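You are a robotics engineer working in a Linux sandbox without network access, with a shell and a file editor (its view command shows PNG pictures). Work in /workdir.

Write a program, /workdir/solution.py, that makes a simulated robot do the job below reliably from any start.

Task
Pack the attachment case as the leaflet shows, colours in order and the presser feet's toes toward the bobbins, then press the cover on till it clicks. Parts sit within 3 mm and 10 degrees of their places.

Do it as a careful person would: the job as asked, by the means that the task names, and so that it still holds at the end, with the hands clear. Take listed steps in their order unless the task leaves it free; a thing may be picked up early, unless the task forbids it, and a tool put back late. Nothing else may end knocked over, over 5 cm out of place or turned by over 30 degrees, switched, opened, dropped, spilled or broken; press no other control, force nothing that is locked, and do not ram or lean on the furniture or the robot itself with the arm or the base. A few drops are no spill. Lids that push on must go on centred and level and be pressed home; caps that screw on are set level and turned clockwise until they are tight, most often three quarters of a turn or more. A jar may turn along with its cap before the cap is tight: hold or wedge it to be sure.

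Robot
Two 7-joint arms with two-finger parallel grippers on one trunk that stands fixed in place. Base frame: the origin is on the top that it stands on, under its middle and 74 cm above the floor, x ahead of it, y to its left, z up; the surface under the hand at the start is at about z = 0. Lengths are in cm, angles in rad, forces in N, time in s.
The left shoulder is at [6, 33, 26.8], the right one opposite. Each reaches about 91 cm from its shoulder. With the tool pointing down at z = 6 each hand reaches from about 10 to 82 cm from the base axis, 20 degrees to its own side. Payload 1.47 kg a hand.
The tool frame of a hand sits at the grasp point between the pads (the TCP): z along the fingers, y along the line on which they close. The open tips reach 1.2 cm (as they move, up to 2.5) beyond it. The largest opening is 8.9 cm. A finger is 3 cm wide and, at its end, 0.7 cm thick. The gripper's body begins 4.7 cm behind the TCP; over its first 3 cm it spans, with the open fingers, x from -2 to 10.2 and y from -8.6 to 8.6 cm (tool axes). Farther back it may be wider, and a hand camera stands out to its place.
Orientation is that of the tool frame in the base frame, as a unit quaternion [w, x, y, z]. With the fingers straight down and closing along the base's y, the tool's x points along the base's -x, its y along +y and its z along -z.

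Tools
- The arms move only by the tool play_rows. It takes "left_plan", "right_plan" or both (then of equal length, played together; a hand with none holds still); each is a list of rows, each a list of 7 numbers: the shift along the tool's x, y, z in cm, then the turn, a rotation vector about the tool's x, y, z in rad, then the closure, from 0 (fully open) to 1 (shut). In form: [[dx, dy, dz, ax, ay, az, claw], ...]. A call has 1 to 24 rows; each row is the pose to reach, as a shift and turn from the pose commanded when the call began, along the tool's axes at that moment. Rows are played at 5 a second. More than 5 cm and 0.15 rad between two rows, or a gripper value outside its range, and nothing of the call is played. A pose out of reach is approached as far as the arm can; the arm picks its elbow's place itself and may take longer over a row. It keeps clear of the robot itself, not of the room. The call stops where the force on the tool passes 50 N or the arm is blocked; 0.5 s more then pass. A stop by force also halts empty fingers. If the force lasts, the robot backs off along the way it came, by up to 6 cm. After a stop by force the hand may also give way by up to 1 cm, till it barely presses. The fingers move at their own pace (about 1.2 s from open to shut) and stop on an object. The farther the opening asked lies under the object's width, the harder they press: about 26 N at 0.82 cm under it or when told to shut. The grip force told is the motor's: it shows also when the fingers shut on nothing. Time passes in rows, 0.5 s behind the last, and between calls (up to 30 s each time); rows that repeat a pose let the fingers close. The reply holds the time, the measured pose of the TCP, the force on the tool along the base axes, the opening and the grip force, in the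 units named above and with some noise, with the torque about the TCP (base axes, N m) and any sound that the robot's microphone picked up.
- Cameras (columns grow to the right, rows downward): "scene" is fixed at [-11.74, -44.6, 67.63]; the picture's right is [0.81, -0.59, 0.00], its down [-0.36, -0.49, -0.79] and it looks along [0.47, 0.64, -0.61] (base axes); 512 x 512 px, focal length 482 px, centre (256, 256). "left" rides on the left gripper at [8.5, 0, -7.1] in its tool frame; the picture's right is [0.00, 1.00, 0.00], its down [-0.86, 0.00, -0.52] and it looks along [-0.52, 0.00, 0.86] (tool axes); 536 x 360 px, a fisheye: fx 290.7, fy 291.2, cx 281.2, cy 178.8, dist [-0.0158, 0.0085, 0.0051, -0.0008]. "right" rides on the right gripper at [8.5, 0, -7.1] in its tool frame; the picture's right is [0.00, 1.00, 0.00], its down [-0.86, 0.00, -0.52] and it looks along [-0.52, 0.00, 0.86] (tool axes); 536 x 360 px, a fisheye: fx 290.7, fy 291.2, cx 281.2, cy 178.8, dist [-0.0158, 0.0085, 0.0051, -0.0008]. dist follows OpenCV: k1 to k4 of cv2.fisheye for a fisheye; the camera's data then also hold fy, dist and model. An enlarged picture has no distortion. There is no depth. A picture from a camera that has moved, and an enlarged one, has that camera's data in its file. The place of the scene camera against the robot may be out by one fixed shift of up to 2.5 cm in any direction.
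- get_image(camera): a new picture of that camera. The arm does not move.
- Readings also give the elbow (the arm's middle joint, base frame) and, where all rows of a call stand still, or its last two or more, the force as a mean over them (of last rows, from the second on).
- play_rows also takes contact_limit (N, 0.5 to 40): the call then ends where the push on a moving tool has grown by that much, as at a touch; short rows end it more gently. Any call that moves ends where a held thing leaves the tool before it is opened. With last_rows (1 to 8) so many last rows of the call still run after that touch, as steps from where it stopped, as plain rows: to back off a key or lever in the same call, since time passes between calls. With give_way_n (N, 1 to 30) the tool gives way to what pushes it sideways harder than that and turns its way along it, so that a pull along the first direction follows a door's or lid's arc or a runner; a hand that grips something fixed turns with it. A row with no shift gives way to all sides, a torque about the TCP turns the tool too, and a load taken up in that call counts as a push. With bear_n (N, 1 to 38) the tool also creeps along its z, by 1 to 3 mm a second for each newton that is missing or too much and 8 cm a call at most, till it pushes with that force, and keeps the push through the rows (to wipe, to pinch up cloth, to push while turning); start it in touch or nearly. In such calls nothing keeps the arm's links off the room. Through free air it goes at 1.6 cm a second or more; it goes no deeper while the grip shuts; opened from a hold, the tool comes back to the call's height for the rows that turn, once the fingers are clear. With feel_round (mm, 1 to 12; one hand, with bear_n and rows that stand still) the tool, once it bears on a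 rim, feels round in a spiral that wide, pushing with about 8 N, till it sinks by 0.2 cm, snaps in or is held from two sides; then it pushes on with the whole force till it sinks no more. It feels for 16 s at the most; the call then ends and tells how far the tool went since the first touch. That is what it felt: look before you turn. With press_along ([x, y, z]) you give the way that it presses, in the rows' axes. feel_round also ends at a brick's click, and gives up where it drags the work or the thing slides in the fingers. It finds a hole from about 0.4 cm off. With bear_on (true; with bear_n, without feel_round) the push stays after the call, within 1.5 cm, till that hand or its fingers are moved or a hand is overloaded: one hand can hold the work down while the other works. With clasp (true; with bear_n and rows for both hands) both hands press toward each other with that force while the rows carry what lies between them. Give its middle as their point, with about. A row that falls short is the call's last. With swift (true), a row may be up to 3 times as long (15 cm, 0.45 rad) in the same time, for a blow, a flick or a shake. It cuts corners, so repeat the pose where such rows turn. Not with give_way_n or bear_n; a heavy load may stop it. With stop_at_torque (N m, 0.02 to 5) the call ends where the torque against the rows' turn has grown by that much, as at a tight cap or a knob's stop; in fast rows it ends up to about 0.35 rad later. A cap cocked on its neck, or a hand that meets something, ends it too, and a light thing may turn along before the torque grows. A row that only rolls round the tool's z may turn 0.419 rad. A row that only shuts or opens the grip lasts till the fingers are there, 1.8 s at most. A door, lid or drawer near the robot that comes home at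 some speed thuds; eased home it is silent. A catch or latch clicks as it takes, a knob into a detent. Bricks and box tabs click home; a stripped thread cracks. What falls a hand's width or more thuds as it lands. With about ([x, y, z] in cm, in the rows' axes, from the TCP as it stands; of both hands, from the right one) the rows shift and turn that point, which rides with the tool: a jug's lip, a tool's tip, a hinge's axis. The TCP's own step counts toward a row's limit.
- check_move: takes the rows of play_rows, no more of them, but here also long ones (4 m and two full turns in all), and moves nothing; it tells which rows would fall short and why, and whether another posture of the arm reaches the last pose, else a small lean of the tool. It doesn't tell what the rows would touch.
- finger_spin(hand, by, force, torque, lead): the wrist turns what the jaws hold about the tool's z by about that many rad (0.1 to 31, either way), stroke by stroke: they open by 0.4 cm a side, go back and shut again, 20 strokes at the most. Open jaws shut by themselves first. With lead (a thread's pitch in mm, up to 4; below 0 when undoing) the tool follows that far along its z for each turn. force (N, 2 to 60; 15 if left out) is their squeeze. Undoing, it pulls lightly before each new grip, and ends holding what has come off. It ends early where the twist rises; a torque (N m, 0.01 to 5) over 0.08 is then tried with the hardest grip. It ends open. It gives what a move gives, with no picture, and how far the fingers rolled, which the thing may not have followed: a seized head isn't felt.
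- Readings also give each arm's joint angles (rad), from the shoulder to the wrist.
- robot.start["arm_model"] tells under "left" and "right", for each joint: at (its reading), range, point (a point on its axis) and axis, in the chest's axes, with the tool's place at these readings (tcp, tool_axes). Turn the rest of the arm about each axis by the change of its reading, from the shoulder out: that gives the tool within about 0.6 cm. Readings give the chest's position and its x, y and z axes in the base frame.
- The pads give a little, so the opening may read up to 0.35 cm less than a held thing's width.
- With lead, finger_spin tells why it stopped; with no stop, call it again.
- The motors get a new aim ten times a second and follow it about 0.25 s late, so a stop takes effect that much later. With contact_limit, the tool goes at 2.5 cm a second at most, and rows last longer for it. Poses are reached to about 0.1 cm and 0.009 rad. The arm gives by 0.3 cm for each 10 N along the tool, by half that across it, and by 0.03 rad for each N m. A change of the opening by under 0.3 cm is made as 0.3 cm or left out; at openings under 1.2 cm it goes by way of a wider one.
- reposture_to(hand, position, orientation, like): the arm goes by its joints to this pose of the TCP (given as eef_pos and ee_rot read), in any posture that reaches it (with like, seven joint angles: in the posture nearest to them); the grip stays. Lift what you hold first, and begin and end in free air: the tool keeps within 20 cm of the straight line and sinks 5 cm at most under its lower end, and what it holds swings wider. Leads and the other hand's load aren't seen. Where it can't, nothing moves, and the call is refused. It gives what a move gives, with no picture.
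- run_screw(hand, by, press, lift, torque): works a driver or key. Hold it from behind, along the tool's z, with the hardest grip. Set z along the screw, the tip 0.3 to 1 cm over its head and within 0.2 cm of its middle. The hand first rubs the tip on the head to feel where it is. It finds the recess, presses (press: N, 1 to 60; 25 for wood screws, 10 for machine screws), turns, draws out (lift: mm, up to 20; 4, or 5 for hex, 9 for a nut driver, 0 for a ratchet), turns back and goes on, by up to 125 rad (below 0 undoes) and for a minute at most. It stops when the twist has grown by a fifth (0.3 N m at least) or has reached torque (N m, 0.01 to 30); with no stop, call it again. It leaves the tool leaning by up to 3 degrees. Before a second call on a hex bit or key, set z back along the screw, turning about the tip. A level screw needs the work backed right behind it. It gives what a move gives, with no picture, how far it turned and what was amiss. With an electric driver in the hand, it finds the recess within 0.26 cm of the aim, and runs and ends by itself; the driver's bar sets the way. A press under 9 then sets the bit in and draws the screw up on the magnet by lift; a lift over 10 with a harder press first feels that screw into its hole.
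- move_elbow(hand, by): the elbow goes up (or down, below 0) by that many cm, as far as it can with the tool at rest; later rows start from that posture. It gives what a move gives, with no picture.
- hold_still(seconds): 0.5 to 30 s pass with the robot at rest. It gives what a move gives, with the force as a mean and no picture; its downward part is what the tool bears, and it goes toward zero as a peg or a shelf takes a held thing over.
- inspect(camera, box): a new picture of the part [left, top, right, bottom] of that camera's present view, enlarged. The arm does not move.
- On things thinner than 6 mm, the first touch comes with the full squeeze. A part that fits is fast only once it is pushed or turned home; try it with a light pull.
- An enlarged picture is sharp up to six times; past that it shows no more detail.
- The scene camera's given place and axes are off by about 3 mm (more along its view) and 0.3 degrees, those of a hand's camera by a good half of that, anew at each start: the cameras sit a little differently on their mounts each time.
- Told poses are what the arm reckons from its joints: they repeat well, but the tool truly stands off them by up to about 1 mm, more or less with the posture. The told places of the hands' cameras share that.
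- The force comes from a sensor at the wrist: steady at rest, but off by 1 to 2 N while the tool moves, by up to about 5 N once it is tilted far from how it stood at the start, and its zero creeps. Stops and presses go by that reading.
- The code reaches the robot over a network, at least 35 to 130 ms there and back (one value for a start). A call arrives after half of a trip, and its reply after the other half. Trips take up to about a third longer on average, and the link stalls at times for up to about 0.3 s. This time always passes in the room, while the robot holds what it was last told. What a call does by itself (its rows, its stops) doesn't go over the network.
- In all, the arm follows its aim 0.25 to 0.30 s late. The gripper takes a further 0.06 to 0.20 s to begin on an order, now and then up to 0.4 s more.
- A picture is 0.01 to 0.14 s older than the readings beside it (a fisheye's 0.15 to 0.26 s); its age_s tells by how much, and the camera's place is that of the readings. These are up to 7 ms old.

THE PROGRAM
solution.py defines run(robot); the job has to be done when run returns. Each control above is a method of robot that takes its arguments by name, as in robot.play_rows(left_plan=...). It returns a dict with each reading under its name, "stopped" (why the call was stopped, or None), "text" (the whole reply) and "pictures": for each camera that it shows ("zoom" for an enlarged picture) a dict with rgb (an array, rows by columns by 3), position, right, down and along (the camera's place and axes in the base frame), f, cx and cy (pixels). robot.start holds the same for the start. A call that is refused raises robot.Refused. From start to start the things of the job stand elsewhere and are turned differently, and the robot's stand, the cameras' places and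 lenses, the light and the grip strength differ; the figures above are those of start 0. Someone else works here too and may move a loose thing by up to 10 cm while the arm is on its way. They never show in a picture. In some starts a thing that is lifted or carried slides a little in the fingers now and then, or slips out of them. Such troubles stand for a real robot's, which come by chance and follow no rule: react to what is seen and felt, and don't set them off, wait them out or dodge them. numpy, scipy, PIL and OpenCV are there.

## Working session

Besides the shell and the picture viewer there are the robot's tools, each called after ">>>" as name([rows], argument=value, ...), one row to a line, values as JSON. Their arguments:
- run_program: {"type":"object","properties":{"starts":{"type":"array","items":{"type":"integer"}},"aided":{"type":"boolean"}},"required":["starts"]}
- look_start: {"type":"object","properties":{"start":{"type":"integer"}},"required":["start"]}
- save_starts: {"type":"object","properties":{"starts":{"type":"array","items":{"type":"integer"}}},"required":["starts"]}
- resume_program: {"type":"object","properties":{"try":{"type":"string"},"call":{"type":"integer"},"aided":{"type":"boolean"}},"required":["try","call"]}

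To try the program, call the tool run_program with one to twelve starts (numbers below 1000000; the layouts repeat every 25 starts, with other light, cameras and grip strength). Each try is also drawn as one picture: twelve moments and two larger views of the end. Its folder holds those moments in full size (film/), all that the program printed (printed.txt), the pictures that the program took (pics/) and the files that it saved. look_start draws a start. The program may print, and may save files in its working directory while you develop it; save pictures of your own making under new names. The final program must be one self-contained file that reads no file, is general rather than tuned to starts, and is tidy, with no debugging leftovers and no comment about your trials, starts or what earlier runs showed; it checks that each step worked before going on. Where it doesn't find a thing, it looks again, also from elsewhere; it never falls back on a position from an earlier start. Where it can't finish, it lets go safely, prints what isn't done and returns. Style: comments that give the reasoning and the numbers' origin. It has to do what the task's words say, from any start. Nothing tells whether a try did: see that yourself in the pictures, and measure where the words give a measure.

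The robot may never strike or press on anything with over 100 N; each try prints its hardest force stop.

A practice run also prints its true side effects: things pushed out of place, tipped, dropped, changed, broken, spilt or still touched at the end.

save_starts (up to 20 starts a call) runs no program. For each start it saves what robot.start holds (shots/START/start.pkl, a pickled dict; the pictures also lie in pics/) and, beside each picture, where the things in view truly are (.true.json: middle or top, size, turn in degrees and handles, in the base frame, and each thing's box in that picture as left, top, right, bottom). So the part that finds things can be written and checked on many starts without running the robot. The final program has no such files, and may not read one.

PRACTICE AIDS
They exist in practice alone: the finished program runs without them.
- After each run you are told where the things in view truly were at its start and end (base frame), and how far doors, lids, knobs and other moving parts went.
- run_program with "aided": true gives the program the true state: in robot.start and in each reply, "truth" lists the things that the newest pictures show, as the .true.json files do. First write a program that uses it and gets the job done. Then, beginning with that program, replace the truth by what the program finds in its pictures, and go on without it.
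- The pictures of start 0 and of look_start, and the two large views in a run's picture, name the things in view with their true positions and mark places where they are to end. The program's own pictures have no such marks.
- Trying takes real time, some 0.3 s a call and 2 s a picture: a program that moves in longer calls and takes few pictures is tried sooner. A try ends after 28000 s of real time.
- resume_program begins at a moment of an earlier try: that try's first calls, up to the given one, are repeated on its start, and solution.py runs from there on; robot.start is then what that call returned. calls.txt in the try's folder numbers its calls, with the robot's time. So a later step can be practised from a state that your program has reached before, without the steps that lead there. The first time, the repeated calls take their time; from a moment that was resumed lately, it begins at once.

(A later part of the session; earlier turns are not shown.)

```bash
cd /workdir && cat src/e_room.py
```

```text
# ----------------------------------------------------------------------------
# The room, and ways through it
# ----------------------------------------------------------------------------

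LINK = 7.0  # kept free round the middles of the arm's balls; the housings end 2 cm short of that
ROW = 2.5  # cm a row in transit, which is 12 cm a second
CLEAR = 8.5  # fingertips this high pass over all that is loose; the cover is the tallest, with 7 cm
TALL = 27.0  # the leaflet's height; whatever else stands on the table is taken to be as tall
HIGH = 36.0  # a TCP this high clears it, wherever it stands
CELL, CORNER, CELLS = 0.5, np.array([-20, -110]), (240, 440)  # the grid of all maps; x runs down the rows


def cell_of(points):
    index = np.rint((points[..., :2] - CORNER) / CELL).astype(int)
    return np.clip(index[..., 0], 0, CELLS[0] - 1), np.clip(index[..., 1], 0, CELLS[1] - 1)


def cell_points(z):
    rows, columns = np.indices(CELLS)
    return np.dstack([rows * CELL + CORNER[0], columns * CELL + CORNER[1], np.full(CELLS, z)])


def disc(radius):
    n = round(radius / CELL)
    return (np.hypot(*np.mgrid[-n:n + 1, -n:n + 1]) < n + 0.5).astype(np.uint8)


def opened(mask, radius):
    """The parts of a map's mask that hold a disc of this radius."""
    return cv2.morphologyEx(mask.astype(np.uint8), cv2.MORPH_OPEN, disc(radius)) > 0


def stand_shape():
    """The robot's own fixed parts: the mast with its plate, and the arms' columns with their plugs."""
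    shape = Shape(1)
    shape.cone(0, 0, 4.9, 4.9, 0, 7)
    shape.box(-3, 0, 18.6, 5, 0, 9.3)
    shape.box(-5, 0, 14.6, 5, 9.3, 60)
    for y in (-33, 33):
        shape.cone(6, y, 6.4, 6.4, 0, 18)
        shape.box(-2, y, 7, 7, 0, 5)
        shape.cone(6, y, 9.5, 9.5, 18, 34)
    return shape


@lru_cache(maxsize=None)
def hand_points(gap, step):
    """Points on the hand, its camera and the wrist, at most step apart on the fingers."""
    bulk = Shape(1)
    bulk.box(7, 0, 7, 8, -10.5, -5.7)
    bulk.cone(0, 0, 5, 5, -22, -13)
    fingers = gripper_shape(gap).skin(step)
    coarse = gripper_shape(gap).skin(1.4)
    return np.vstack([fingers[fingers[:, 2] > -2], coarse[coarse[:, 2] <= -2], bulk.skin(1.8)])


def heights_of(bodies, margin):
    """A map of the highest of the (shape, pose) pairs within margin of each cell."""
    heights = np.zeros(CELLS, np.float32)
    solids = [apply(T, corners) for shape, T in bodies for corners in shape.corners()]
    for solid in sorted(solids, key=lambda points: points[:, 2].max()):
        hull = cv2.convexHull(np.stack(cell_of(solid)[::-1], 1).astype(np.int32))
        cv2.fillConvexPoly(heights, hull, float(solid[:, 2].max()))
    return cv2.dilate(heights, disc(margin))


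def distances(body, points):
    """Distance of each point from a (shape, pose) pair, up to 2 cm."""
    shape, T = body
    local, result = apply(inverse(T), points), np.full(points.shape[:-1], 2.0)
    near = ((local > shape.bounds[0] - 2) & (local < shape.bounds[1] + 2)).all(-1)
    if near.any():
        result[near] = np.minimum(shape.distance(local[near]), 2.0)
    return result


def apply_each(poses, points):
    return points @ poses[:, :3, :3].transpose(0, 2, 1) + poses[:, None, :3, 3]


def rows_through(knots):
    legs = [between(a, b, 1.4 * ROW, 0.14) for a, b in zip(knots, knots[1:]) if abs(a - b).max() > 0.002]
    return sum(legs, []) or knots[-1:]


def level_way(arm, start, joints, goal, bow, turning):
    """Poses a row apart on a line bowed sideways by bow; the wrist turns in the given part of it."""
    t = np.linspace(0, 1, 41)
    a, b = start[:3, 3], goal[:3, 3]
    # A hand that only turns on the spot bows toward or away from the robot.
    aside = unit(np.cross(EZ, b - a + 0.5 * EY))
    points = a + np.outer(t, b - a) + bow * np.outer(np.sin(PI * t), aside)
    # The last joint tells which way round the wrist stands; it can't pass through pi.
    twist = arm.side * joints[6] + wrap(arm.twist(start) - arm.side * joints[6])
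    done = np.interp(t, turning, (0, 1))
    bearing = np.unwrap(np.arctan2(*(points - arm.shoulder)[:, 1::-1].T))
    yaw = bearing + PI + twist + done * (arm.twist(goal) - twist)
    leans = [turn_of(inverse(hand_pose(a, heading(T))) @ T) for T in (start, goal)]
    lean = leans[0] + np.outer(done, leans[1] - leans[0])
    turn = np.hypot(np.diff(yaw), norm(np.diff(lean, axis=0)))
    rows = np.r_[0, np.cumsum(np.maximum(norm(np.diff(points, axis=0)) / ROW, turn / 0.13) + 1e-6)]
    at = np.linspace(0, rows[-1], int(rows[-1]) + 2)
    samples = np.array([np.interp(at, rows, column) for column in np.c_[points, yaw, lean].T]).T
    return np.array([hand_pose(s[:3], s[3]) @ pose(turn=s[4:]) for s in samples])


class Room:
    def __init__(self, arms, things):
        self.arms, self.things = arms, things
        self.stand, self.leaflet, self.clutter = [(stand_shape(), np.eye(4))], [], []
        self.seen, self.bare = np.zeros(CELLS, bool), np.zeros(CELLS, bool)
        # Walls may stand just beyond what the arms now take up, until table is seen farther out.
        taken = np.vstack([self.balls(arm, arm.joints) for arm in arms])
        self.low, self.high = taken[:, :2].min(0) - LINK, taken[:, :2].max(0) + LINK
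        self.low[0] = -np.inf

    @staticmethod
    def balls(arm, joints):
        """The arm's links, and two more balls for the hand."""
        return np.vstack([arm.links(joints), apply(arm.chain(joints)[0], [(3, 0, -8), (0, 0, -3)])])

    def other(self, arm):
        return next(a for a in self.arms if a is not arm)

    def fixed(self):
        return self.stand + self.leaflet + self.clutter

    def loose(self, but=()):
        return [(thing.body, thing.T) for thing in self.things if thing.T is not None and thing not in but]

    def within_walls(self, points):
        """Distance of each point from the nearest wall."""
        return np.minimum(points[..., :2] - self.low, self.high - points[..., :2]).min(-1)

    def widen(self, chart):
        """Moves the walls out to the table's visible edge, less 1 cm for the blur."""
        table = chart.main_table()[:, :2]
        if (self.within_walls(table) > 0).any():
            self.low, self.high = np.minimum(self.low, table.min(0) + 1), np.maximum(self.high, table.max(0) - 1)

    def take_in(self, chart):
        self.seen |= chart.seen
        self.bare |= opened(chart.table, 1.5)
        self.widen(chart)

    def mark_clutter(self):
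        """Boxes over all that is larger than a part and was never seen as table."""
        points, shape = cell_points(0), Shape(1)
        # Behind x = 15 the robot's own body is in the pictures, and the table ends.
        unknown = opened(self.seen & ~self.bare & (self.within_walls(points) > 0) & (points[..., 0] > 15), 4)
        for row in range(0, CELLS[0], 8):
            ends = np.flatnonzero(np.diff(np.r_[0, unknown[row:row + 8].any(0), 0])) * CELL + CORNER[1]
            for y0, y1 in ends.reshape(-1, 2):
                shape.box((row + 4) * CELL + CORNER[0], (y0 + y1) / 2, 8 * CELL, y1 - y0, 0, TALL)
        self.clutter = [(shape, np.eye(4))] if shape.solids else []
        log("clutter", len(shape.solids), shape.solids and shape.bounds)  # DBG

    def in_sight(self, point, eye):
        """Whether a point is over the table, which ends 10 cm behind the mast, and no fixed thing hides it."""
        line = np.linspace(point, eye, 60)
        return (point[0] > -10 and self.within_walls(point) > -1
                and all(distances(body, line).min() > 0 for body in self.fixed()))

    def clearances(self, points, but):
        """Least distance of the points from the walls and from each body, up to 2 cm."""
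        return np.array([min(self.within_walls(points).min(), 2.0)]
                        + [distances(body, points).min() for body in self.fixed() + self.loose(but)])

    def elbow_room(self, arm, postures, alone):
        """Least distance of the arm's balls from the walls, the table, the other arm and each tall thing.

        If it is to be alone, only the other arm's shoulder counts: the rest can get out of the way.
        """
        balls, other = np.array([self.balls(arm, joints) for joints in postures]), self.other(arm)
        links, others = balls[:, :-2], self.balls(other, other.joints)[:1 if alone else None]
        # The robot itself keeps its arms apart, so here their balls may touch.
        apart = norm(balls[..., None, :] - others).min() - 4.5
        gaps = [self.within_walls(links).min(), links[..., 2].min() - 1.5, apart]
        return np.array(gaps + [shape.distance(apply(inverse(T), links)).min() for shape, T in self.leaflet + self.clutter])

    def posture(self, arm, T):
        """The arm's joint angles at T, if it reaches there and has room; else None."""
        joints = arm.posture(T)
        # With the sixth joint near 0 the wrist is stretched straight, and can't bend sideways.
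        if joints is None or joints[5] < 0.2:
            return None
        return joints if self.elbow_room(arm, [joints], True).min() >= LINK else None

    def rollout(self, arm, joints, poses, alone=False):
        """The joint angles after the poses; None if the arm can't follow or would come near something."""
        postures = [joints]
        for T in poses:
            joints = arm.solve(postures[-1], T)
            # Near a singular posture a small step of the tool swings the joints far.
            if joints is None or abs(joints - postures[-1]).max() > 0.4:
                self.why = ("ik", len(postures), len(poses), postures[-1].round(2))  # DBG
                return None
            postures.append(joints)
            if arm.sag(joints) > WANDERED and (top := arm.posture(T)) is not None:
                postures.append(top)
        # An arm that is close to something to begin with may need a little of its spare to get away.
        least = np.minimum(self.elbow_room(arm, postures[:1], alone) - 0.7, LINK)
        self.why = ("room", self.elbow_room(arm, postures, alone).round(1), least.round(1))  # DBG
        return postures[-1] if (self.elbow_room(arm, postures, alone) >= least).all() else None

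    def route(self, arm, start, joints, goal, points, floor, but=(), alone=False):
        """The poses of a way from start to goal and the joint angles at its end, or None.

        The hand's and its load's points stay above floor, and 1 cm above the loose things that they
        pass over. Of the bowed ways and the timings of the wrist's turn the shortest and lowest wins.
        """
        if not self.hand_passes([goal], points, but):
            return None
        heights = np.maximum(heights_of(self.loose(but), 1.5) + 1.0, floor)
        ways = []
        for bow, turning in product((0, 7, -7, 15, -15, 26, -26), ((0, 1), (0, 0.35), (0.65, 1), (0.35, 0.65))):
            poses = level_way(arm, start, joints, goal, bow, turning)
            placed = apply_each(poses, points)
            lack = np.maximum((heights[cell_of(placed)] - placed[..., 2]).max(1), 0)
            for least in (0, 10, 28):
                # The arm lags by a row or two and cuts corners, so it rises that much sooner.
                lift = maximum_filter1d(np.maximum(lack, least - placed[..., 2].min(1)), 5, mode="nearest")
                if least == 0 or least > max(floor, placed[..., 2].min()):
                    ways.append((len(poses) + 0.15 * lift.sum() + lift.max(), poses, lift))
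        ways = (rows_through([start, *(shifted(T, z * EZ) for T, z in zip(poses, lift)), goal])
                for _, poses, lift in sorted(ways, key=first))
        for rows in islice((rows for rows in ways if self.hand_passes([start] + rows, points, but)), 10):
            end = self.rollout(arm, joints, rows, alone)
            if end is not None:
                return rows, end
            log("rollout failed", self.why)  # DBG
        log("no route", arm.name, start[:3, 3].round(1), goal[:3, 3].round(1), joints)  # DBG
        return None

    def hand_passes(self, poses, points, but):
        """Whether the points keep 1 cm from walls and fixed things; less only near an end that is closer."""
        poses = np.array(poses)
        placed = apply_each(poses, points)
        free = np.min([self.within_walls(placed)] + [distances(body, placed) for body in self.fixed()], axis=(0, 2))
        ends = [free[i] - 0.1 + 0.1 * norm(poses[:, :3, 3] - poses[i, :3, 3]) for i in (0, -1)]
        if free[-1] < 0.05 or (free < np.minimum(np.minimum(*ends), 1.0)).any():
            return False
        # The last rows come down among the loose things.
        return all(distances(body, placed[-3:]).min() > 0.1 for body in self.loose(but))

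    def rise(self, arm):
        """Takes an empty hand out from among the things, so that it can open and turn freely."""
        lack = CLEAR - apply(arm.T, hand_points(round(arm.gap, 1), 1.0))[:, 2].min()
        if lack > 0.3:
            arm.go(shifted(arm.T, lack * EZ), ROW)

    def way_to(self, arm, goal, floor=CLEAR, alone=False):
        """The rows that take an empty hand, wide open, to goal; or None."""
        way = self.route(arm, arm.T, arm.joints, goal, hand_points(OPEN, 1.0), floor, alone=alone)
        return way and way[0]

    def travel(self, arm, goal, floor=CLEAR):
        """Goes to goal if there is a way."""
        self.rise(arm)
        arm.raise_elbow()
        rows = self.way_to(arm, goal, floor)
        if rows is None or not arm.would_follow(rows):
            return False
        arm.asked, arm.parked = OPEN, False
        arm.sweep(rows)
        return True

    def back_off(self, arm, goal):
        """Takes the hand upright into the open, 40 cm from its shoulder, and turns it there as it is at goal."""
        way = unit((goal[:3, 3] - arm.shoulder) * (1, 1, 0))
        stand = arm.over(arm.shoulder * (1, 1, 0) + 40 * way + 16 * EZ, arm.twist(goal), 0)
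        return abs(stand - arm.T).max() > 0.3 and self.travel(arm, stand)

    def parking_places(self, arm):
        """Poses out of the other arm's way: as far to its own side as the walls allow, and off the space over the case."""
        case, space, places = self.things[0], Shape(1), []
        space.box(0, 0, 21, 14.6, 0, HIGH)
        # A hand that is high up and near makes the elbow lean back; by a wall it has to be far out or low.
        for bearing, (reach, z) in product((1.0, 0.6, 0.2, -0.1, -0.3, -0.5), ((40, HIGH), (52, HIGH), (38, 14))):
            way = np.array([np.cos(bearing), arm.side * np.sin(bearing), 0])
            T = arm.over(arm.shoulder * (1, 1, 0) + reach * way + z * EZ, 0, 0)
            if (joints := self.posture(arm, T)) is not None:
                # Turning aside swings the shoulder's housing forward. At 11 cm it leaves room for the other hand.
                clear = 11 if case.T is None else space.distance(apply(inverse(case.T), self.balls(arm, joints))).min()
                places.append((-min(int(clear), 11), T))
        return [T for _, T in sorted(places, key=first)]

    def park(self, arm):
        if not arm.parked and any(self.travel(arm, T) for T in self.parking_places(arm)):
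            arm.raise_elbow()
            log("parked", arm.name, arm.T[:3, 3], "%.1f" % arm.bearing(arm.T))  # DBG
        arm.parked = True
```

```bash
cd /workdir && cat src/f_find.py
```

```text
# ----------------------------------------------------------------------------
# Finding things in a picture
# ----------------------------------------------------------------------------

def tints(rgb):
    """Greenness, blueness and brightness as logarithms, so that shade changes only the last."""
    r, g, b = np.moveaxis(np.log(np.asarray(rgb, np.float32) + 3), -1, 0)
    return np.stack([g - (r + b) / 2, b - r, (r + g + b) / 3], -1)


def blurred(image, cm):
    return cv2.GaussianBlur(image.astype(np.float32), (0, 0), cm / CELL)


def peaks(points, strength, least):
    """The points of a map's peaks that are 2.5 cm apart or more, the strongest first."""
    top = (strength == cv2.dilate(strength, disc(2.5))) & (strength > least)
    return list(points[top][np.argsort(-strength[top])])


def silhouette(shape, T, view, grow=0.0):
    """The pixels that a posed shape covers, grown by so many cm."""
    mask = np.zeros(view.image.shape[:2], np.uint8)
    for corners in shape.corners():
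        cv2.fillConvexPoly(mask, cv2.convexHull(np.rint(view.pixels(apply(T, corners))).astype(np.int32)), 1)
    if grow:
        return cv2.distanceTransform(1 - mask, cv2.DIST_L2, 3) <= grow * view.scale_at(T[:3, 3])
    return mask > 0


class Chart:
    """A picture laid out on the grid, as if all it shows were at height z."""

    def __init__(self, view, z=0.0):
        self.view, self.points = view, cell_points(z)
        self.uv, ray = view.pixels(self.points).astype(np.float32), self.points - view.eye
        # Beyond 63 degrees from the vertical, things hide each other and smear out.
        self.seen = view.inside(self.uv, 3) & (norm(ray[..., :2]) < -2 * ray[..., 2])
        self.seen[self.seen] = view.sees(self.points[self.seen])
        self.tint = tints(self.laid_out(view.smooth))
        # The table is the greenest of the large surfaces: 0.06 greener than wall and paper, whatever the
        # colour cast. What is dark is too grainy to tell, and only green parts pass 0.18.
        soft = blurred(self.tint, 0.6)
        lit = np.vstack([soft[self.seen & (soft[..., 2] > 3.5) & (soft[..., 0] < 0.18)], (0.1, 0, 4.5)])
        self.green = np.median(lit[lit[:, 0] > np.percentile(lit[:, 0], 95) - 0.03], 0)
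        self.table = self.seen & (norm((soft - self.green) / (0.04, 0.09, 0.7)) < 1)

    def laid_out(self, image):
        return cv2.remap(image.astype(np.float32), self.uv, None, cv2.INTER_LINEAR)

    @cached_property
    def oddness(self):
        """How unlike the bare table round it each cell is (1 is clearly so), and how much of that there is."""
        bare = opened(self.table, 1.0)
        for _ in range(2):
            weight = blurred(bare, 2.0)
            around = blurred(self.tint * bare[..., None], 2.0) / (weight[..., None] + 1e-6)
            # These spreads are some three times the grain's and the soft shadows'.
            odd = norm((self.tint - around) / (0.05, 0.08, 0.17))
            bare &= odd < 1
        return odd, weight

    def empty_at(self, point):
        near = norm(self.points[..., :2] - point[:2]) < 1.2
        return (self.table & (self.oddness[0] < 0.7))[near].all()

    def specks(self, known):
        """Where something of a part's size lies on the table, other than the known (shape, pose) pairs."""
        odd, weight = self.oddness
        foreign = cv2.morphologyEx(((odd > 1) | (weight < 0.02) | ~self.seen).astype(np.uint8), cv2.MORPH_CLOSE, disc(0.5))
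        # What holds a disc of 6 cm is too large for a part.
        explained = cv2.dilate(opened(foreign, 3.0).astype(np.uint8), disc(0.5)) > 0
        for shape, T in known:
            explained |= self.laid_out(silhouette(shape, T, self.view, 0.6)) > 0.5
        strength = blurred(np.clip(odd - 0.6, 0, 1.5) * ~explained * self.seen, 0.7)
        return [point for point in peaks(self.points, strength, 0.3) if weight[cell_of(point)] > 0.15]

    def main_table(self):
        """The points of the largest stretch of bare table."""
        _, labels = cv2.connectedComponents(opened(self.table, 2.0).astype(np.uint8))
        sizes = np.bincount(labels[labels > 0], minlength=2)
        return self.points[labels == sizes[1:].argmax() + 1]


def match(evidence, weights, size, yaws):
    """Score and pose at which a pattern of weights(x, y) suits a map best; a full match scores 1."""
    n = round(size / CELL)
    x, y = np.mgrid[-n:n + 1, -n:n + 1] * CELL
    found = []
    for yaw in yaws:
        c, s = np.cos(yaw), np.sin(yaw)
        pattern = weights(c * x + s * y, c * y - s * x).astype(np.float32)
        score = cv2.filter2D(evidence.astype(np.float32), -1, pattern / abs(pattern).sum(), borderType=cv2.BORDER_CONSTANT)
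        i, j = np.unravel_index(score.argmax(), CELLS)
        found.append((score[i, j], upright(*CORNER + np.array([i, j]) * CELL, 0, yaw)))
    return max(found, key=first)


def within(x, y, width, length):
    return (abs(x) < width / 2) & (abs(y) < length / 2)


def spot_case(view, parts):
    """Score and rough pose of the case: dark foam on lighter table, broken by its pockets."""
    def weights(x, y):
        local = np.dstack([x, y, np.full_like(x, 1.8)])
        pockets = np.any([p.shape.distance(apply(inverse(p.seat), local)) < 0 for p in parts if not p.on_peg], 0)
        return 2.0 * within(x, y, 21, 14.6) - within(x, y, 24, 17.6) - 2.0 * pockets

    chart = Chart(view, FOAM_TOP)
    dark = np.clip((chart.green[2] - 0.35 - chart.tint[..., 2]) / 0.2, -1, 1) * chart.seen
    return match(dark, weights, 15, np.arange(72) * PI / 36)


def spot_cover(view):
    """Score and rough pose of the cover: a bar 0.6 bluer than the table, amid a shell 0.1 bluer."""
    def weights(x, y):
        return 6.0 * within(x, y, 7, 1.6) - (within(x, y, 12, 9) & ~within(x, y, 9, 4))

    chart = Chart(view, 6.5)
    _, blue, bright = np.moveaxis(blurred(chart.tint - chart.green, 0.3), -1, 0)
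    evidence = 1.0 * (blue > 0.3) - ((abs(blue - 0.11) < 0.07) & (bright > -0.4))
    return match(evidence * chart.seen, weights, 8, np.arange(24) * PI / 24)


def spot_leaflet(charts, where):
    """Score and pose of the leaflet, from the line on which its face meets the table."""
    def weights(x, y):
        return (1.0 * within(x, y - 1.25, 42, 2) - within(x, y + 1.25, 42, 2)
                - 4.0 * within(abs(x) - 23, y - 1.25, 3, 2))

    paper = [c.seen & ~c.table & (c.tint[..., 2] > c.green[2] - 0.25) for c in charts]
    evidence = sum(1.0 * p - c.table for p, c in zip(paper, charts)) / np.maximum(sum(c.seen for c in charts), 1)
    score, T = match(evidence * where, weights, 26, np.arange(144) * PI / 72)
    for reach in (1.5, 0.6):
        T = fit(leaflet_shape(), T, [chart.view for chart in charts], (0.5, 0.3, 0.01, 1e-4, 1e-4, 0.01), reach)
    return score, T


def strays(view, case, parts):
    """Where something lies on the case that is neither foam, pocket, peg nor a packed part."""
    def slab(part, z, more):
        kind, _, _, a, b, _, _ = part.shape.solids[0]
        shape = Shape(1)
        shape.solids.append((kind, 0, 0, a + more, b + more, z, z))
        return silhouette(shape, case @ part.seat, view)

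    top, peg = Shape(1), Shape(1)
    top.box(0, 0, 19.2, 12.8, FOAM_TOP, FOAM_TOP)
    peg.cone(0, 0, 0.45, 0.45, 0, 1.1)
    foam, depth = silhouette(top, case, view), FOAM_TOP - POCKET_FLOOR
    floors, free = np.zeros_like(foam), np.ones_like(foam)
    for part in parts:
        if part.packed:
            free &= ~silhouette(part.shape, case @ part.seat, view, 0.25)
        if part.on_peg:
            foam &= ~silhouette(peg, case @ part.seat, view)
        else:
            foam &= ~slab(part, depth, 0.25)
            floors |= slab(part, 0, -0.1) & slab(part, depth, -0.1)
    tint, odd = tints(view.smooth), np.zeros(foam.shape, np.float32)
    # The spreads are three times the grain's, which is coarser on the dark foam.
    for region, spread in ((foam & free, (0.1, 0.2, 0.45)), (floors & free, (0.08, 0.14, 0.5))):
        if region.any():
            odd[region] = np.clip(norm((tint[region] - np.median(tint[region], 0)) / spread) - 0.7, 0, 1)
    chart = Chart(view, FOAM_TOP + 0.6)
    odd = chart.laid_out(cv2.GaussianBlur(odd, (0, 0), 0.6 * view.scale_at(case[:3, 3])))
    return peaks(chart.points, odd * chart.seen, 0.15)


def hued(view, hue):
    """The pixels within 28 degrees of a hue; for None, those of bare metal or black."""
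    h, saturation, value = cv2.split(cv2.cvtColor(view.smooth / 255, cv2.COLOR_RGB2HSV))
    # Table and metal stay under 0.2 of saturation, the coloured parts over 0.3; black is too grainy to tell.
    coloured = (saturation > 0.25) & (value > 0.12)
    return ~coloured if hue is None else coloured & (abs((h - hue + 180) % 360 - 180) < 28)


def merit(part, T, view):
    """How well a picture shows a part at T: the support of its edges, if it has the right colour."""
    covered = silhouette(part.shape, T, view)
    share = hued(view, part.hue)[covered].mean() if covered.any() else 0
    return support(part.shape, T, view) * min(1, share / (0.85 if part.hue is None else 0.15)) ** 2


def lettering_suits(part, T, view):
    """Whether a pack shows letters on its top and on no other long face; its edges don't tell the faces apart."""
    for face in (EZ, -EZ, EY, -EY):
        line = apply(T, part.middle + face * np.ptp(part.shape.bounds, axis=0) / 2 + np.linspace(-1.7, 1.7, 70)[:, None] * EX)
        seen = view.sees(line)
        if (T[:3, :3] @ face) @ unit(view.eye - line[35]) > 0.3 and seen.sum() > 30:
            rgb = view.sample(view.pixels(line)[None])[0]
            white = gaussian_filter1d(rgb.min(1) / (rgb.max(1) + 10), 0.7)
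            # Along a face's middle the whiteness ripples by 0.08 or more with letters, by about 0.01 without.
            if (abs(white - gaussian_filter1d(white, 6))[seen].mean() > 0.035) != (face[2] > 0):
                return False
    return True


def joint_merit(part, T, views):
    """The mean merit in several pictures; each may be 0.5 mm off, as the told poses are."""
    def in_view(view):
        own = fit(part.shape, T, [view], [0.04] * 3 + [1e-3] * 3, 0.06)
        return merit(part, own, view) * (0.6 if part.lettered and not lettering_suits(part, own, view) else 1)

    return np.mean([in_view(view) for view in views])


def locate(part, view, rough, span):
    """Merit and pose of a part that rests as at rough, but up to span away and, if it stands, turned any way."""
    def spun(T, yaws):
        return [turned(T, apply(T, part.middle), yaw * EZ) for yaw in yaws]

    stands = lean_of(rough) < 0.06
    coarse = np.arange(0, max(part.alike, 0.1) - 0.01, PI / 12) if stands else [0]
    fine = np.linspace(-0.15, 0.15, 7) if part.alike or not stands else [0]
    found = []
    for _, T in scan(part.shape, spun(rough, coarse), view, span, 0.14)[:3]:
        T = scan(part.shape, spun(T, fine), view, 0.25, 0.05)[0][1]
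        T = fit(part.shape, T, [view], (0.1, 0.1, 0.02, 0.002, 0.002, max(fine) + 0.002), 0.06, pose(apply(T, part.middle)))
        found.append((merit(part, T, view), T))
    return max(found, key=first)


@lru_cache(maxsize=None)
def stances(part, propped):
    """The ways a part can lie on a level top: on the faces of its hull or, propped on something, any way up."""
    hull = ConvexHull(part.shape.hull)
    a, b, c = np.moveaxis(hull.points[hull.simplices], 1, 0)
    downs = hull.equations[np.argsort(-norm(np.cross(b - a, c - a))), :3]
    if propped:
        # Steps of the golden angle spread 60 directions evenly over the sphere.
        z, angle = np.linspace(-0.98, 0.98, 60), 2.4 * np.arange(60)
        downs = np.vstack([downs, np.c_[np.sqrt(1 - z * z) * np.cos(angle), np.sqrt(1 - z * z) * np.sin(angle), z]])
    if part.round:
        downs = np.c_[norm(downs[:, :2]), 0 * downs[:, 0], -abs(downs[:, 2]) if part.on_peg else downs[:, 2]]
    elif part.alike == PI:
        downs = downs * np.where(downs[:, :1] + 0.3 * downs[:, 1:2] < 0, (-1, -1, 1), 1)
    kept = []
    for down in downs:
        if all(down @ other < np.cos(0.25) for other in kept):
            kept.append(down)
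    turns = [unit(np.cross(down, -EZ) + 1e-9 * EY) * np.arccos(np.clip(-down[2], -1, 1)) for down in kept]
    poses = [pose(turn=turn) @ pose(-part.middle) for turn in turns]
    return [shifted(T, -part.shape.lowest(T) * EZ) for T in poses]


def tumbled(part, views, near, floor, hints=(), propped=False):
    """Merit and pose of a part that lies as hinted, or any way up within 1.5 cm of near on a floor about that high."""
    starts, found, skin = list(hints), [], part.shape.skin(0.4)
    poses = [[upright(*near[:2], floor, yaw) @ stance for yaw in np.arange(24) * PI / 12]
             for stance in stances(part, propped)]
    for view in views:
        guesses = sum((scan(part.shape, turns, view, 1.5, 0.16)[:2] for turns in poses), [])
        for _, T in sorted(guesses, key=first, reverse=True)[:12]:
            sight = unit(apply(T, part.middle) - view.eye)
            # One picture leaves the distance open, and with it the floor's height; a second one tells it.
            for other in (other for other in views if other is not view):
                T = scan(part.shape, [T], other, 1.8, 0.1, [sight])[0][1]
            starts.append(T)
    spread = (0.15, 0.15, 0.15 if len(views) > 1 else 0.05, 0.12, 0.12, 0.15)
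    for T in starts:
        for reach in (0.2, 0.08):
            T = fit(part.shape, T, views, spread, reach, pose(apply(T, part.middle)))
        # It can't be in the table or in another thing; of the case's foam, the pockets take 0.35 cm away.
        points = apply(T, skin)
        if min([points[:, 2].min()] + [distances(body, points).min() for body in views[0].screens[1:]]) > -0.6:
            found.append((np.mean([support(part.shape, T, view) for view in views]), T))
    best = sorted(found, key=first, reverse=True)[:12]
    return max(((joint_merit(part, T, views), T) for _, T in best), key=first, default=(0.0, pose(near)))


def fallen_cover(cover, views, near):
    """Support and pose of a cover that lies on other things, up to 6 cm from near and 5 cm above the table.

    Its handle is found first, since a tilt hardly changes its look; the far rim then tells the tilt.
    """
    def in_all(T):
        return np.mean([support(cover.shape, T, view) for view in views])

    handle, found = handle_shape(), []
    poses = [upright(*near[:2], z, yaw) for z in (0.5, 2.5, 4.5) for yaw in np.arange(32) * PI / 32]
    for view, other in (views, views[::-1]):
        for _, T in scan(handle, poses, view, 6, 0.2)[:5]:
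            T = scan(handle, [T], other, 3, 0.12, [unit(apply(T, cover.pinch) - view.eye)])[0][1]
            T = fit(handle, T, views, (0.3, 0.3, 0.3, 0.05, 0.15, 0.1), 0.4, T @ pose(cover.pinch))
            tilts = [T @ pose(cover.pinch, (a, b, 0)) @ pose(-cover.pinch)
                     for a in np.linspace(-0.4, 0.4, 11) for b in (-0.12, -0.06, 0, 0.06, 0.12)]
            for _, T in scan(cover.shape, tilts, view, 0.4, 0.2)[:2]:
                T = fit(cover.shape, T, views, (0.2, 0.2, 0.2, 0.05, 0.05, 0.05), 0.4, T @ pose(cover.pinch))
                found.append((in_all(T), T))
    return max(found, key=first)


def refine(shape, rough, view, turn, level=False):
    """Support and pose of a large flat thing within 1.2 cm and turn (rad) of rough; if level, at its height and tilt."""
    poses = [rough @ pose(turn=angle * EZ) for angle in np.linspace(-turn, turn, 2 * round(turn / 0.03) + 1)]
    spread = (0.5, 0.5, 0.01, 0.0005, 0.0005, 0.03) if level else (0.5, 0.5, 0.4, 0.01, 0.01, 0.03)
    starts = [rough] + [T for _, T in scan(shape, poses, view, 1.2, 0.15)[:2]]
    fits = [fit(shape, T, [view], spread, 0.25) for T in starts]
    return max(((support(shape, T, view), T) for T in fits), key=first)
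```

```bash
cd /workdir && cat src/g_scout.py
```

```text
# ----------------------------------------------------------------------------
# Keeping track of where everything is
# ----------------------------------------------------------------------------

SURE, LIKELY = 0.6, 0.36  # merits: wrong shapes stay under the first, and few right ones under the second
NEARBY = 72  # the job's parts lie within this of the case; the winder's own bobbins, 80 cm off and more, don't


def solve_mount(sights):
    """The mount and the case's pose that suit all (tool pose, case in the camera's frame) pairs."""
    def errors(x):
        # Spreads: the mount's as described, the table's height, and one sight's scatter.
        terms = [x[:3] / 0.4, x[3:6] / 0.004, x[8:9] / 0.05]
        for tool, seen in sights:
            off = inverse(upright(*x[6:])) @ tool @ MOUNT @ pose(x[:3], x[3:6]) @ seen
            terms += [off[:3, 3] / 0.025, turn_of(off) / 0.0025]
        return np.concatenate(terms)

    case = sights[-1][0] @ MOUNT @ sights[-1][1]
    x = least_squares(errors, [0] * 6 + [*case[:2, 3], 0, yaw_of(case)], loss="soft_l1").x
    log("mount", len(sights), x, errors(x)[7:].reshape(-1, 6).std(0))  # DBG
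    return MOUNT @ pose(x[:3], x[3:6]), upright(*x[6:])


class Scout:
    def __init__(self, arms):
        self.arms = arms
        self.parts, self.cover = job_parts(), job_cover()
        self.case = job_case(self.parts)
        self.room = Room(arms, [self.case, self.cover, *self.parts])
        self.untouched = True  # until then all parts stand as they were laid out

    def missing(self, least=SURE):
        return [thing for thing in self.room.things if thing.merit < least]

    def on_case(self, point, margin=0.0):
        return self.case.T is not None and within(*apply(inverse(self.case.T), point)[:2], 21 + 2 * margin, 14.6 + 2 * margin)

    def covered(self):
        """Whether the cover lies on the case, or may have fallen there; a cover's edge on its base lifts it by 0.5 cm."""
        if self.cover.T is not None:
            return self.cover.T[2, 3] > 0.3 and self.on_case(self.cover.place, 13)
        return self.cover.last_seen is not None and self.on_case(self.cover.last_seen, 13)

    def seat_for(self, part, like):
        return part.aligned(self.case.T @ part.seat, like)

    def off_seat(self, part, T):
        """How far the farthest corner of a part at T is from its place."""
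        return norm(apply(T, part.body.hull) - apply(self.seat_for(part, T), part.body.hull)).max()

    def screened(self, view, part, point):
        """The view, knowing what hides a part at a point. The cover hides nothing."""
        near = [t for t in (self.case, *self.parts) if t is not part and t.T is not None and t.body.distance(apply(inverse(t.T), point)) < 6]
        view.screens[1:] = [(thing.body, thing.T) for thing in near]
        return view

    # --- places to look from

    def activate(self, arm):
        """Readies an arm for close work."""
        self.room.park(self.room.other(arm))
        arm.parked = False
        if not arm.calibrated and self.case.T is not None and not self.covered():
            self.calibrate(arm)

    def visit(self, lookouts):
        """Goes to one after another of those (arm, pose) pairs that it can reach, and yields the arm."""
        for arm, T in lookouts:
            # The other arm is sent aside only if that would open a way.
            if self.room.posture(arm, T) is not None and (self.room.other(arm).parked or self.room.way_to(arm, T, alone=True)):
                self.activate(arm)
                if self.room.travel(arm, T):
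                    yield arm

    def by_turn(self):
        return sorted(self.arms, key=lambda arm: arm.parked)

    def around(self, point, distance):
        """Lookouts on a point from several sides: 25 degrees off the vertical or, by a wall, more aslant and farther off."""
        for (tilts, far), arm in product((((0.1, 0.5), 1), ((-0.2, 0.85), 1), ((0.1, -0.3, 0.95), 1.5)), self.by_turn()):
            for tilt, twist in product(tilts, (1.0, -1.0, 2.4, -2.4, 0, 2.85, -2.85)):
                T = arm.aimed(point, twist, tilt, far * distance)
                if self.room.in_sight(point + 0.5 * EZ, apply(T, MOUNT[:3, 3])):
                    yield arm, T

    def overview(self):
        """With a tilt of 0.3 a picture from up high spans about 1 m by 60 cm; three turns fill the circle."""
        return [(arm, hand_pose((x, arm.side * y, HIGH), yaw, 0.3)) for x, y in ((34, 23), (44, 4), (24, 8), (50, 24), (32, 46))
                for arm in self.arms[::-1] for yaw in (PI, PI / 2, -PI / 2)]

    # --- looking for what is missing

    def survey(self):
        """The first look round, with both hands up high: it finds the walls, the leaflet and the things."""
        charts, zoomed, lookouts = [], [], self.overview()
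        for arm in self.arms:
            # The first looks only turn the wrist, since the walls are not known yet: out to its own side, then back.
            if self.room.travel(arm, hand_pose((*arm.T[:2, 3], HIGH), arm.side * PI / 2), TALL + 3):
                self.room.widen(Chart(arm.look()))
            log("walls", arm.name, self.room.low, self.room.high)  # DBG
            if self.room.travel(arm, hand_pose((*arm.T[:2, 3], HIGH), PI, 0.2), TALL + 3):
                charts.append(self.take_in(arm, zoomed))
        while True:
            # Four looks at the least, and one from each side, show what is behind tall things.
            unseen = {-1, 1} - {np.sign(chart.view.eye[1]) for chart in charts if abs(chart.view.eye[1]) > 18}
            wanting = len(charts) < 4 or (len(charts) < 8 and (unseen or not self.room.leaflet))
            if not wanting and not self.missing(SURE if len(charts) < 7 else LIKELY):
                break
            lookouts.sort(key=lambda lookout: lookout[0].side not in unseen or abs(lookout[1][1, 3]) < 20)
            reached = next((i for i, (arm, T) in enumerate(lookouts) if self.room.travel(arm, T, TALL + 3)), None)
            if reached is None:
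                break
            charts.append(self.take_in(lookouts.pop(reached)[0], zoomed))
            if 4 <= len(charts) <= 8 and self.case.T is not None:
                # It stands by the case. Walls are as pale as paper, and the winder has a leaflet too.
                points = charts[0].points
                score, T = spot_leaflet(charts, (self.room.within_walls(points) > 0) & (norm(points - self.case.place) < 45))
                self.room.leaflet = [(leaflet_body(), T)] if score > 0.62 else []
                log("leaflet", score, T[:2, 3], np.degrees(yaw_of(T)))  # DBG
        for thing in self.missing(LIKELY):
            thing.lose()
        log("survey", len(charts), self.room.low, self.room.high, *["\n   %s %.2f %s" % (t.name, t.merit, None if t.T is None else (t.T[:3, 3].round(2), round(np.degrees(yaw_of(t.T))))) for t in self.room.things])  # DBG
        for thing in self.room.things:
            thing.merit = float(thing.T is not None)
        # Seen from above at a slant, a known thing hides up to 7 cm of table round it.
        self.room.bare |= heights_of(self.room.fixed() + self.room.loose(), 7) > 0
        self.room.mark_clutter()
        self.untouched = False

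    def search(self, thing):
        """Looks for a thing round where it was last, then everywhere; returns whether it was found."""
        if thing is self.cover and self.covered() and self.study_cover():
            return True
        if thing in self.parts and thing.last_seen is not None and self.on_case(thing.last_seen):
            # A part that fills its own pocket doesn't stand out as a stray.
            views = self.close_looks(thing, apply(self.case.T @ thing.seat, thing.middle))
            score, T = self.by_seat(thing, views) if views else (0, None)
            if score:
                self.note(thing, T)
                return True
        near = [] if thing.last_seen is None else self.around(thing.last_seen * (1, 1, 0), 30)
        rest = [lookout for arm in self.by_turn() for lookout in self.overview() if lookout[0] is arm]
        zoomed = []
        for lookouts, most in ((near, 4), (rest, None)):
            for arm in islice(self.visit(lookouts), most):
                self.look_round(arm, zoomed)
                if thing.T is not None:
                    return True
        return False

    def look_round(self, arm, zoomed):
        """Takes in a picture, and has a close look at each part that turned up in it."""
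        self.take_in(arm, zoomed)
        self.room.mark_clutter()
        for part in self.missing():
            if part.T is not None:
                self.study(part)

    def take_in(self, arm, zoomed):
        """Finds what is missing in one picture, with an enlarged one of each find; returns its chart."""
        tag("survey")  # DBG
        view = arm.look()
        table, chart = Chart(view), Chart(view, 0.8)
        self.room.take_in(table)
        for part in self.parts:
            if part.T is not None and not self.untouched and not part.packed and chart.empty_at(part.place):
                log("gone", part.name)  # DBG
                part.lose()
        specks = self.look_at_case(arm, view)
        self.look_at_cover(arm, view)
        known = [thing for thing in self.room.things if thing not in self.missing()]
        specks = chart.specks([(thing.body, thing.T) for thing in known]) + specks
        for speck in specks if self.case.T is not None else ():
            wanted = [part for part in self.missing() if part in self.parts]
            if (wanted and norm(speck - self.case.place) < NEARBY and self.room.in_sight(speck, view.eye)
                    and sum(norm(speck - point) < 2.5 for point in zoomed) < 3):
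                zoomed.append(speck)
                self.identify(arm, speck, wanted)
        return table

    def identify(self, arm, speck, wanted):
        """Tells which part a speck is. Parts that are known to be elsewhere compete too: they look much alike."""
        tag(("speck", speck))  # DBG
        view = self.screened(arm.zoom(speck, 4.5), None, speck) if not self.untouched else arm.zoom(speck, 4.5)
        floor = FOAM_TOP * self.on_case(speck)
        near = norm(np.indices(view.image.shape[1::-1]).T - view.pixels(speck)) < 1.5 * view.scale_at(speck)
        # Of two parts with one name, the one that is less sure gets the find.
        kinds = {part.name: part for part in sorted(self.parts, key=lambda p: p.merit, reverse=True)}.values()
        kinds = [part for part in kinds if hued(view, part.hue)[near].mean() > 0.06]
        finds = [(*locate(part, view, upright(*speck[:2], floor), 2.0), part) for part in kinds]
        if not self.untouched:
            finds += [(*tumbled(part, [view], speck, floor), part) for part in kinds if part in wanted]
        log("speck", speck, *["%s %.2f" % (f[2].name, f[0]) for f in finds])  # DBG
        score, T, part = max(finds, key=first, default=(0, None, None))
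        if part not in wanted:
            return
        # Any grey corner fits bare metal fairly well, so a weak fit counts only for a colour or where it is expected.
        expected = self.untouched or part.hue is not None or (part.last_seen is not None and norm(speck - part.last_seen) < 20)
        if score < (LIKELY / 2 if expected else SURE - 0.05):
            return
        rivals = [p for p in self.parts if p.T is not None and norm(p.place - apply(T, part.middle)) < (2 if self.untouched else 0.8)]
        if score > max(p.merit for p in [part, *rivals]):
            for rival in rivals:
                rival.lose()
            # Once parts may have tumbled, one picture from afar is not enough to be sure.
            part.T, part.merit = T, score if self.untouched else score * SURE

    def study(self, part):
        """Two close looks from different sides tell how a part lies, and whether that is in its seat."""
        near, rough, floor = part.place, part.T, FOAM_TOP * self.on_case(part.place)
        tag(("study", part.name, part.T))  # DBG
        views = self.close_looks(part, near)
        # With no lookout in reach, the find from afar has to do.
        score, T = tumbled(part, views, near, floor, [rough]) if views else (part.merit / SURE, rough)
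        part.lose()
        if floor and views:
            score, T = max((score, T), self.by_seat(part, views), key=first)
        if views and score < 0.7:
            # With so many more poses to choose from, some fit better by chance; hence the handicap.
            propped = tumbled(part, views, near, floor, propped=True)
            score, T = propped if propped[0] > score + 0.08 else (score, T)
        if part.on_peg and T[2, 2] < 0:
            T = turned(T, apply(T, part.middle), PI * T[:3, 0])
        log("study", part.name, len(views), "%.2f" % score, "at", apply(T, part.middle), "lean %.2f" % lean_of(T), "lowest %.2f" % part.shape.lowest(T))  # DBG
        if score > (0.45 if len(views) > 1 else SURE):
            self.note(part, T)

    def close_looks(self, part, point):
        return [self.screened(arm.zoom(point, 4), part, point) for arm in islice(self.visit(self.around(point, 21)), 2)]

    def note(self, part, T):
        """Takes a fitted pose for true. The table's height is known better than a fit tells it."""
        points = apply(T, part.body.skin(0.4))
        borne = any(distances(body, points).min() < 0.5 for body in self.room.fixed() + self.room.loose([part]))
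        if abs(part.shape.lowest(T)) < (0.25 if borne else 0.7):
            level = upright(*apply(T, part.middle)[:2], part.middle[2], yaw_of(T)) @ pose(-part.middle)
            T = level if lean_of(T) < 0.12 else shifted(T, -part.shape.lowest(T) * EZ)
        part.packed = self.is_seated(part, T)
        part.T, part.merit = self.case.T @ part.seat if part.packed else T, 1.0

    def is_seated(self, part, T):
        # The task allows 3 mm; on the rim, a corner is 3.5 mm up.
        return self.case.T is not None and self.off_seat(part, T) < 0.27

    def by_seat(self, part, views):
        """Merit and pose of a part that is in its seat or rides on its rim; the merit is 0 unless that is sure."""
        seat = self.case.T @ part.seat
        # The freer fit has to be clearly better.
        fits = [(0.08, fit(part.shape, seat, views, (0.06, 0.06, 0.02, 0.005, 0.005, 0.03), 0.1)),
                (0, fit(part.shape, seat, views, (0.2, 0.2, 0.2, 0.1, 0.1, 0.15), 0.2))]
        score, T = max(((bonus + joint_merit(part, T, views), T) for bonus, T in fits), key=first)
        log("in seat", part.name, views[0].n, "%.2f %.2f" % (score, self.off_seat(part, T)))  # DBG
        return score * (score > SURE), T

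    def in_seat(self, part, view):
        """Whether one picture shows a part in its seat; if so, it counts as packed."""
        score, T = self.by_seat(part, [self.screened(view, part, part.place)])
        if score and self.is_seated(part, T):
            self.note(part, T)
            return True
        return False

    def see_again(self, arm, part):
        """A close look just before the grip: the part's exact pose, or None if it is not there."""
        if part is self.cover:
            return self.fit_cover(arm, part.T)
        tag(("pick", part.name, part.T))  # DBG
        view = self.screened(arm.zoom(part.place, 4), part, part.place)
        score, T = locate(part, view, part.T, 1.5)
        log("pick fit", view.n, "%.2f" % score, (T - part.T)[:3, 3], round(wrap(yaw_of(T) - yaw_of(part.T)), 2))  # DBG
        # A part that was told from afar may be one of its like; on the case it has had a close look already.
        doubtful = score < 0.7 and part.standing and not self.on_case(part.place)
        rivals = [p for p in self.parts if doubtful and p.hue == part.hue and p.name != part.name]
        if score < 0.4 or any(locate(rival, view, part.T, 1.5)[0] > score + 0.1 for rival in rivals):
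            return None
        return part.aligned(T, part.T) if part.standing else T

    # --- the case and the cover

    def set_case(self, T):
        self.case.T, self.case.merit = T, 1.0
        for thing in self.room.things:
            if thing.packed:
                thing.T = T @ thing.seat

    def fit_case(self, view, rough, least=0.4, exact=False):
        """Whether a picture shows the case within about 1 cm of rough; if so, its pose is taken from it.

        For exact work its height and tilt are free to take up the errors of arm and camera, and packed parts,
        which have play, don't count. Else they do: from afar or through the cover, a full case's outline is faint.
        """
        if exact:
            view.screens += [(part.body, rough @ part.seat) for part in self.parts if part.packed]
        level = upright(*rough[:2, 3], 0, yaw_of(rough))
        score, T = refine(case_shape(self.parts, not exact), level, view, 0.06, not exact)
        log("case fit", view.n, "%.2f" % score, T[:3, 3], turn_of(T @ pose(turn=PI / 2 * EZ)))  # DBG
        if score > least:
            self.set_case(T)
        return score > least

    def find_case(self, arm, view):
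        """Whether the case shows anywhere in a whole picture."""
        score, rough = spot_case(view, self.parts)
        log("spot case", score, rough[:2, 3])  # DBG
        # With parts in their seats its two ends look alike from afar.
        return score > 0.3 and any(self.fit_case(arm.zoom(rough[:3, 3], 14), T, 0.55, exact=self.untouched)
                                   for T in (rough, rough @ pose(turn=PI * EZ)))

    def look_at_case(self, arm, view):
        """Makes sure of the case's place if it is in the picture; returns where strays lie on it."""
        if self.case.T is None:
            self.find_case(arm, view)
        if self.case.T is None or self.untouched or self.covered():
            return []
        if view.sees(apply(self.case.T, self.case.body.hull)).mean() < 0.95:
            return []
        tag("case")  # DBG
        close = arm.zoom(self.case.place, 13)
        if self.fit_case(close, self.case.T):
            return strays(close, self.case.T, self.parts)
        if not self.find_case(arm, view):
            self.case.lose()
        return []

    def fit_cover(self, arm, rough):
        """The cover's exact pose if it is within about 1 cm of rough, else None."""
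        tag("cover")  # DBG
        score, T = refine(self.cover.shape, rough, arm.zoom(apply(rough, 5 * EZ), 14), 0.12)
        log("cover fit", "%.2f" % score, T[:3, 3], turn_of(T))  # DBG
        return T if score > 0.5 else None

    def look_at_cover(self, arm, view):
        """Finds the cover if it stands on the table; from afar its height is less sure than the table's."""
        if self.cover.T is None:
            score, rough = spot_cover(view)
            T = self.fit_cover(arm, rough) if score > 0.5 else None
            if T is not None:
                self.cover.T, self.cover.merit = upright(*T[:2, 3], 0, yaw_of(T)), 1.0

    def study_cover(self):
        """Whether two looks show how the cover lies round where it was last."""
        near = self.cover.last_seen * (1, 1, 0) + 7 * EZ
        tag(("study cover", near))  # DBG
        views = [arm.zoom(near, 17) for arm in islice(self.visit(self.around(near, 30)), 2)]
        score, T = fallen_cover(self.cover, views, near) if len(views) == 2 else (0, None)
        log("study cover", [v.n for v in views], "%.2f" % score, T is not None and (T[:3, 3], T[:3, 2], yaw_of(T)))  # DBG
        if score > 0.5:
            self.cover.T, self.cover.merit = T, 1.0
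        return score > 0.5

    def calibrate(self, arm):
        """Finds how the camera sits on its mount: seen from all round, the case must stay in one place."""
        tag("cal")  # DBG
        sights, way = [], -np.sign(arm.twist(arm.T))
        for twist, tilt, distance in ((-2.2, 0.5, 26), (-1.1, 0.1, 22), (0, 0.5, 20), (1.1, 0.1, 28), (2.2, 0.4, 23)):
            # A case that is far off or very near is in reach only with another tilt.
            poses = (arm.aimed(self.case.place, way * twist, t, distance) for t in (tilt, -0.15, 0.9))
            if any(self.room.posture(arm, T) is not None and self.room.travel(arm, T) for T in poses):
                view = arm.zoom(self.case.place, 13)
                if not self.fit_case(view, self.case.T, exact=True):
                    self.case.lose()
                    raise Mishap("the case is not where it was")
                sights.append((arm.T, inverse(view.camera) @ self.case.T))
        arm.calibrated = True
        if len(sights) >= 2:
            arm.mount, T = solve_mount(sights)
            self.set_case(T)

    def review(self):
        """Makes sure that all parts are still in their seats; one that two looks don't show there is studied."""
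        doubtful = list(self.parts)
        tag("review")  # DBG
        for arm in islice(self.visit(self.around(self.case.place, 23)), 2):
            view = arm.zoom(self.case.place, 13)
            if not self.fit_case(view, self.case.T):
                self.case.lose()
                raise Mishap("the case is not where it was")
            doubtful = [part for part in doubtful if not self.in_seat(part, view)]
            if not doubtful:
                break
        for part in doubtful:
            self.study(part)
```

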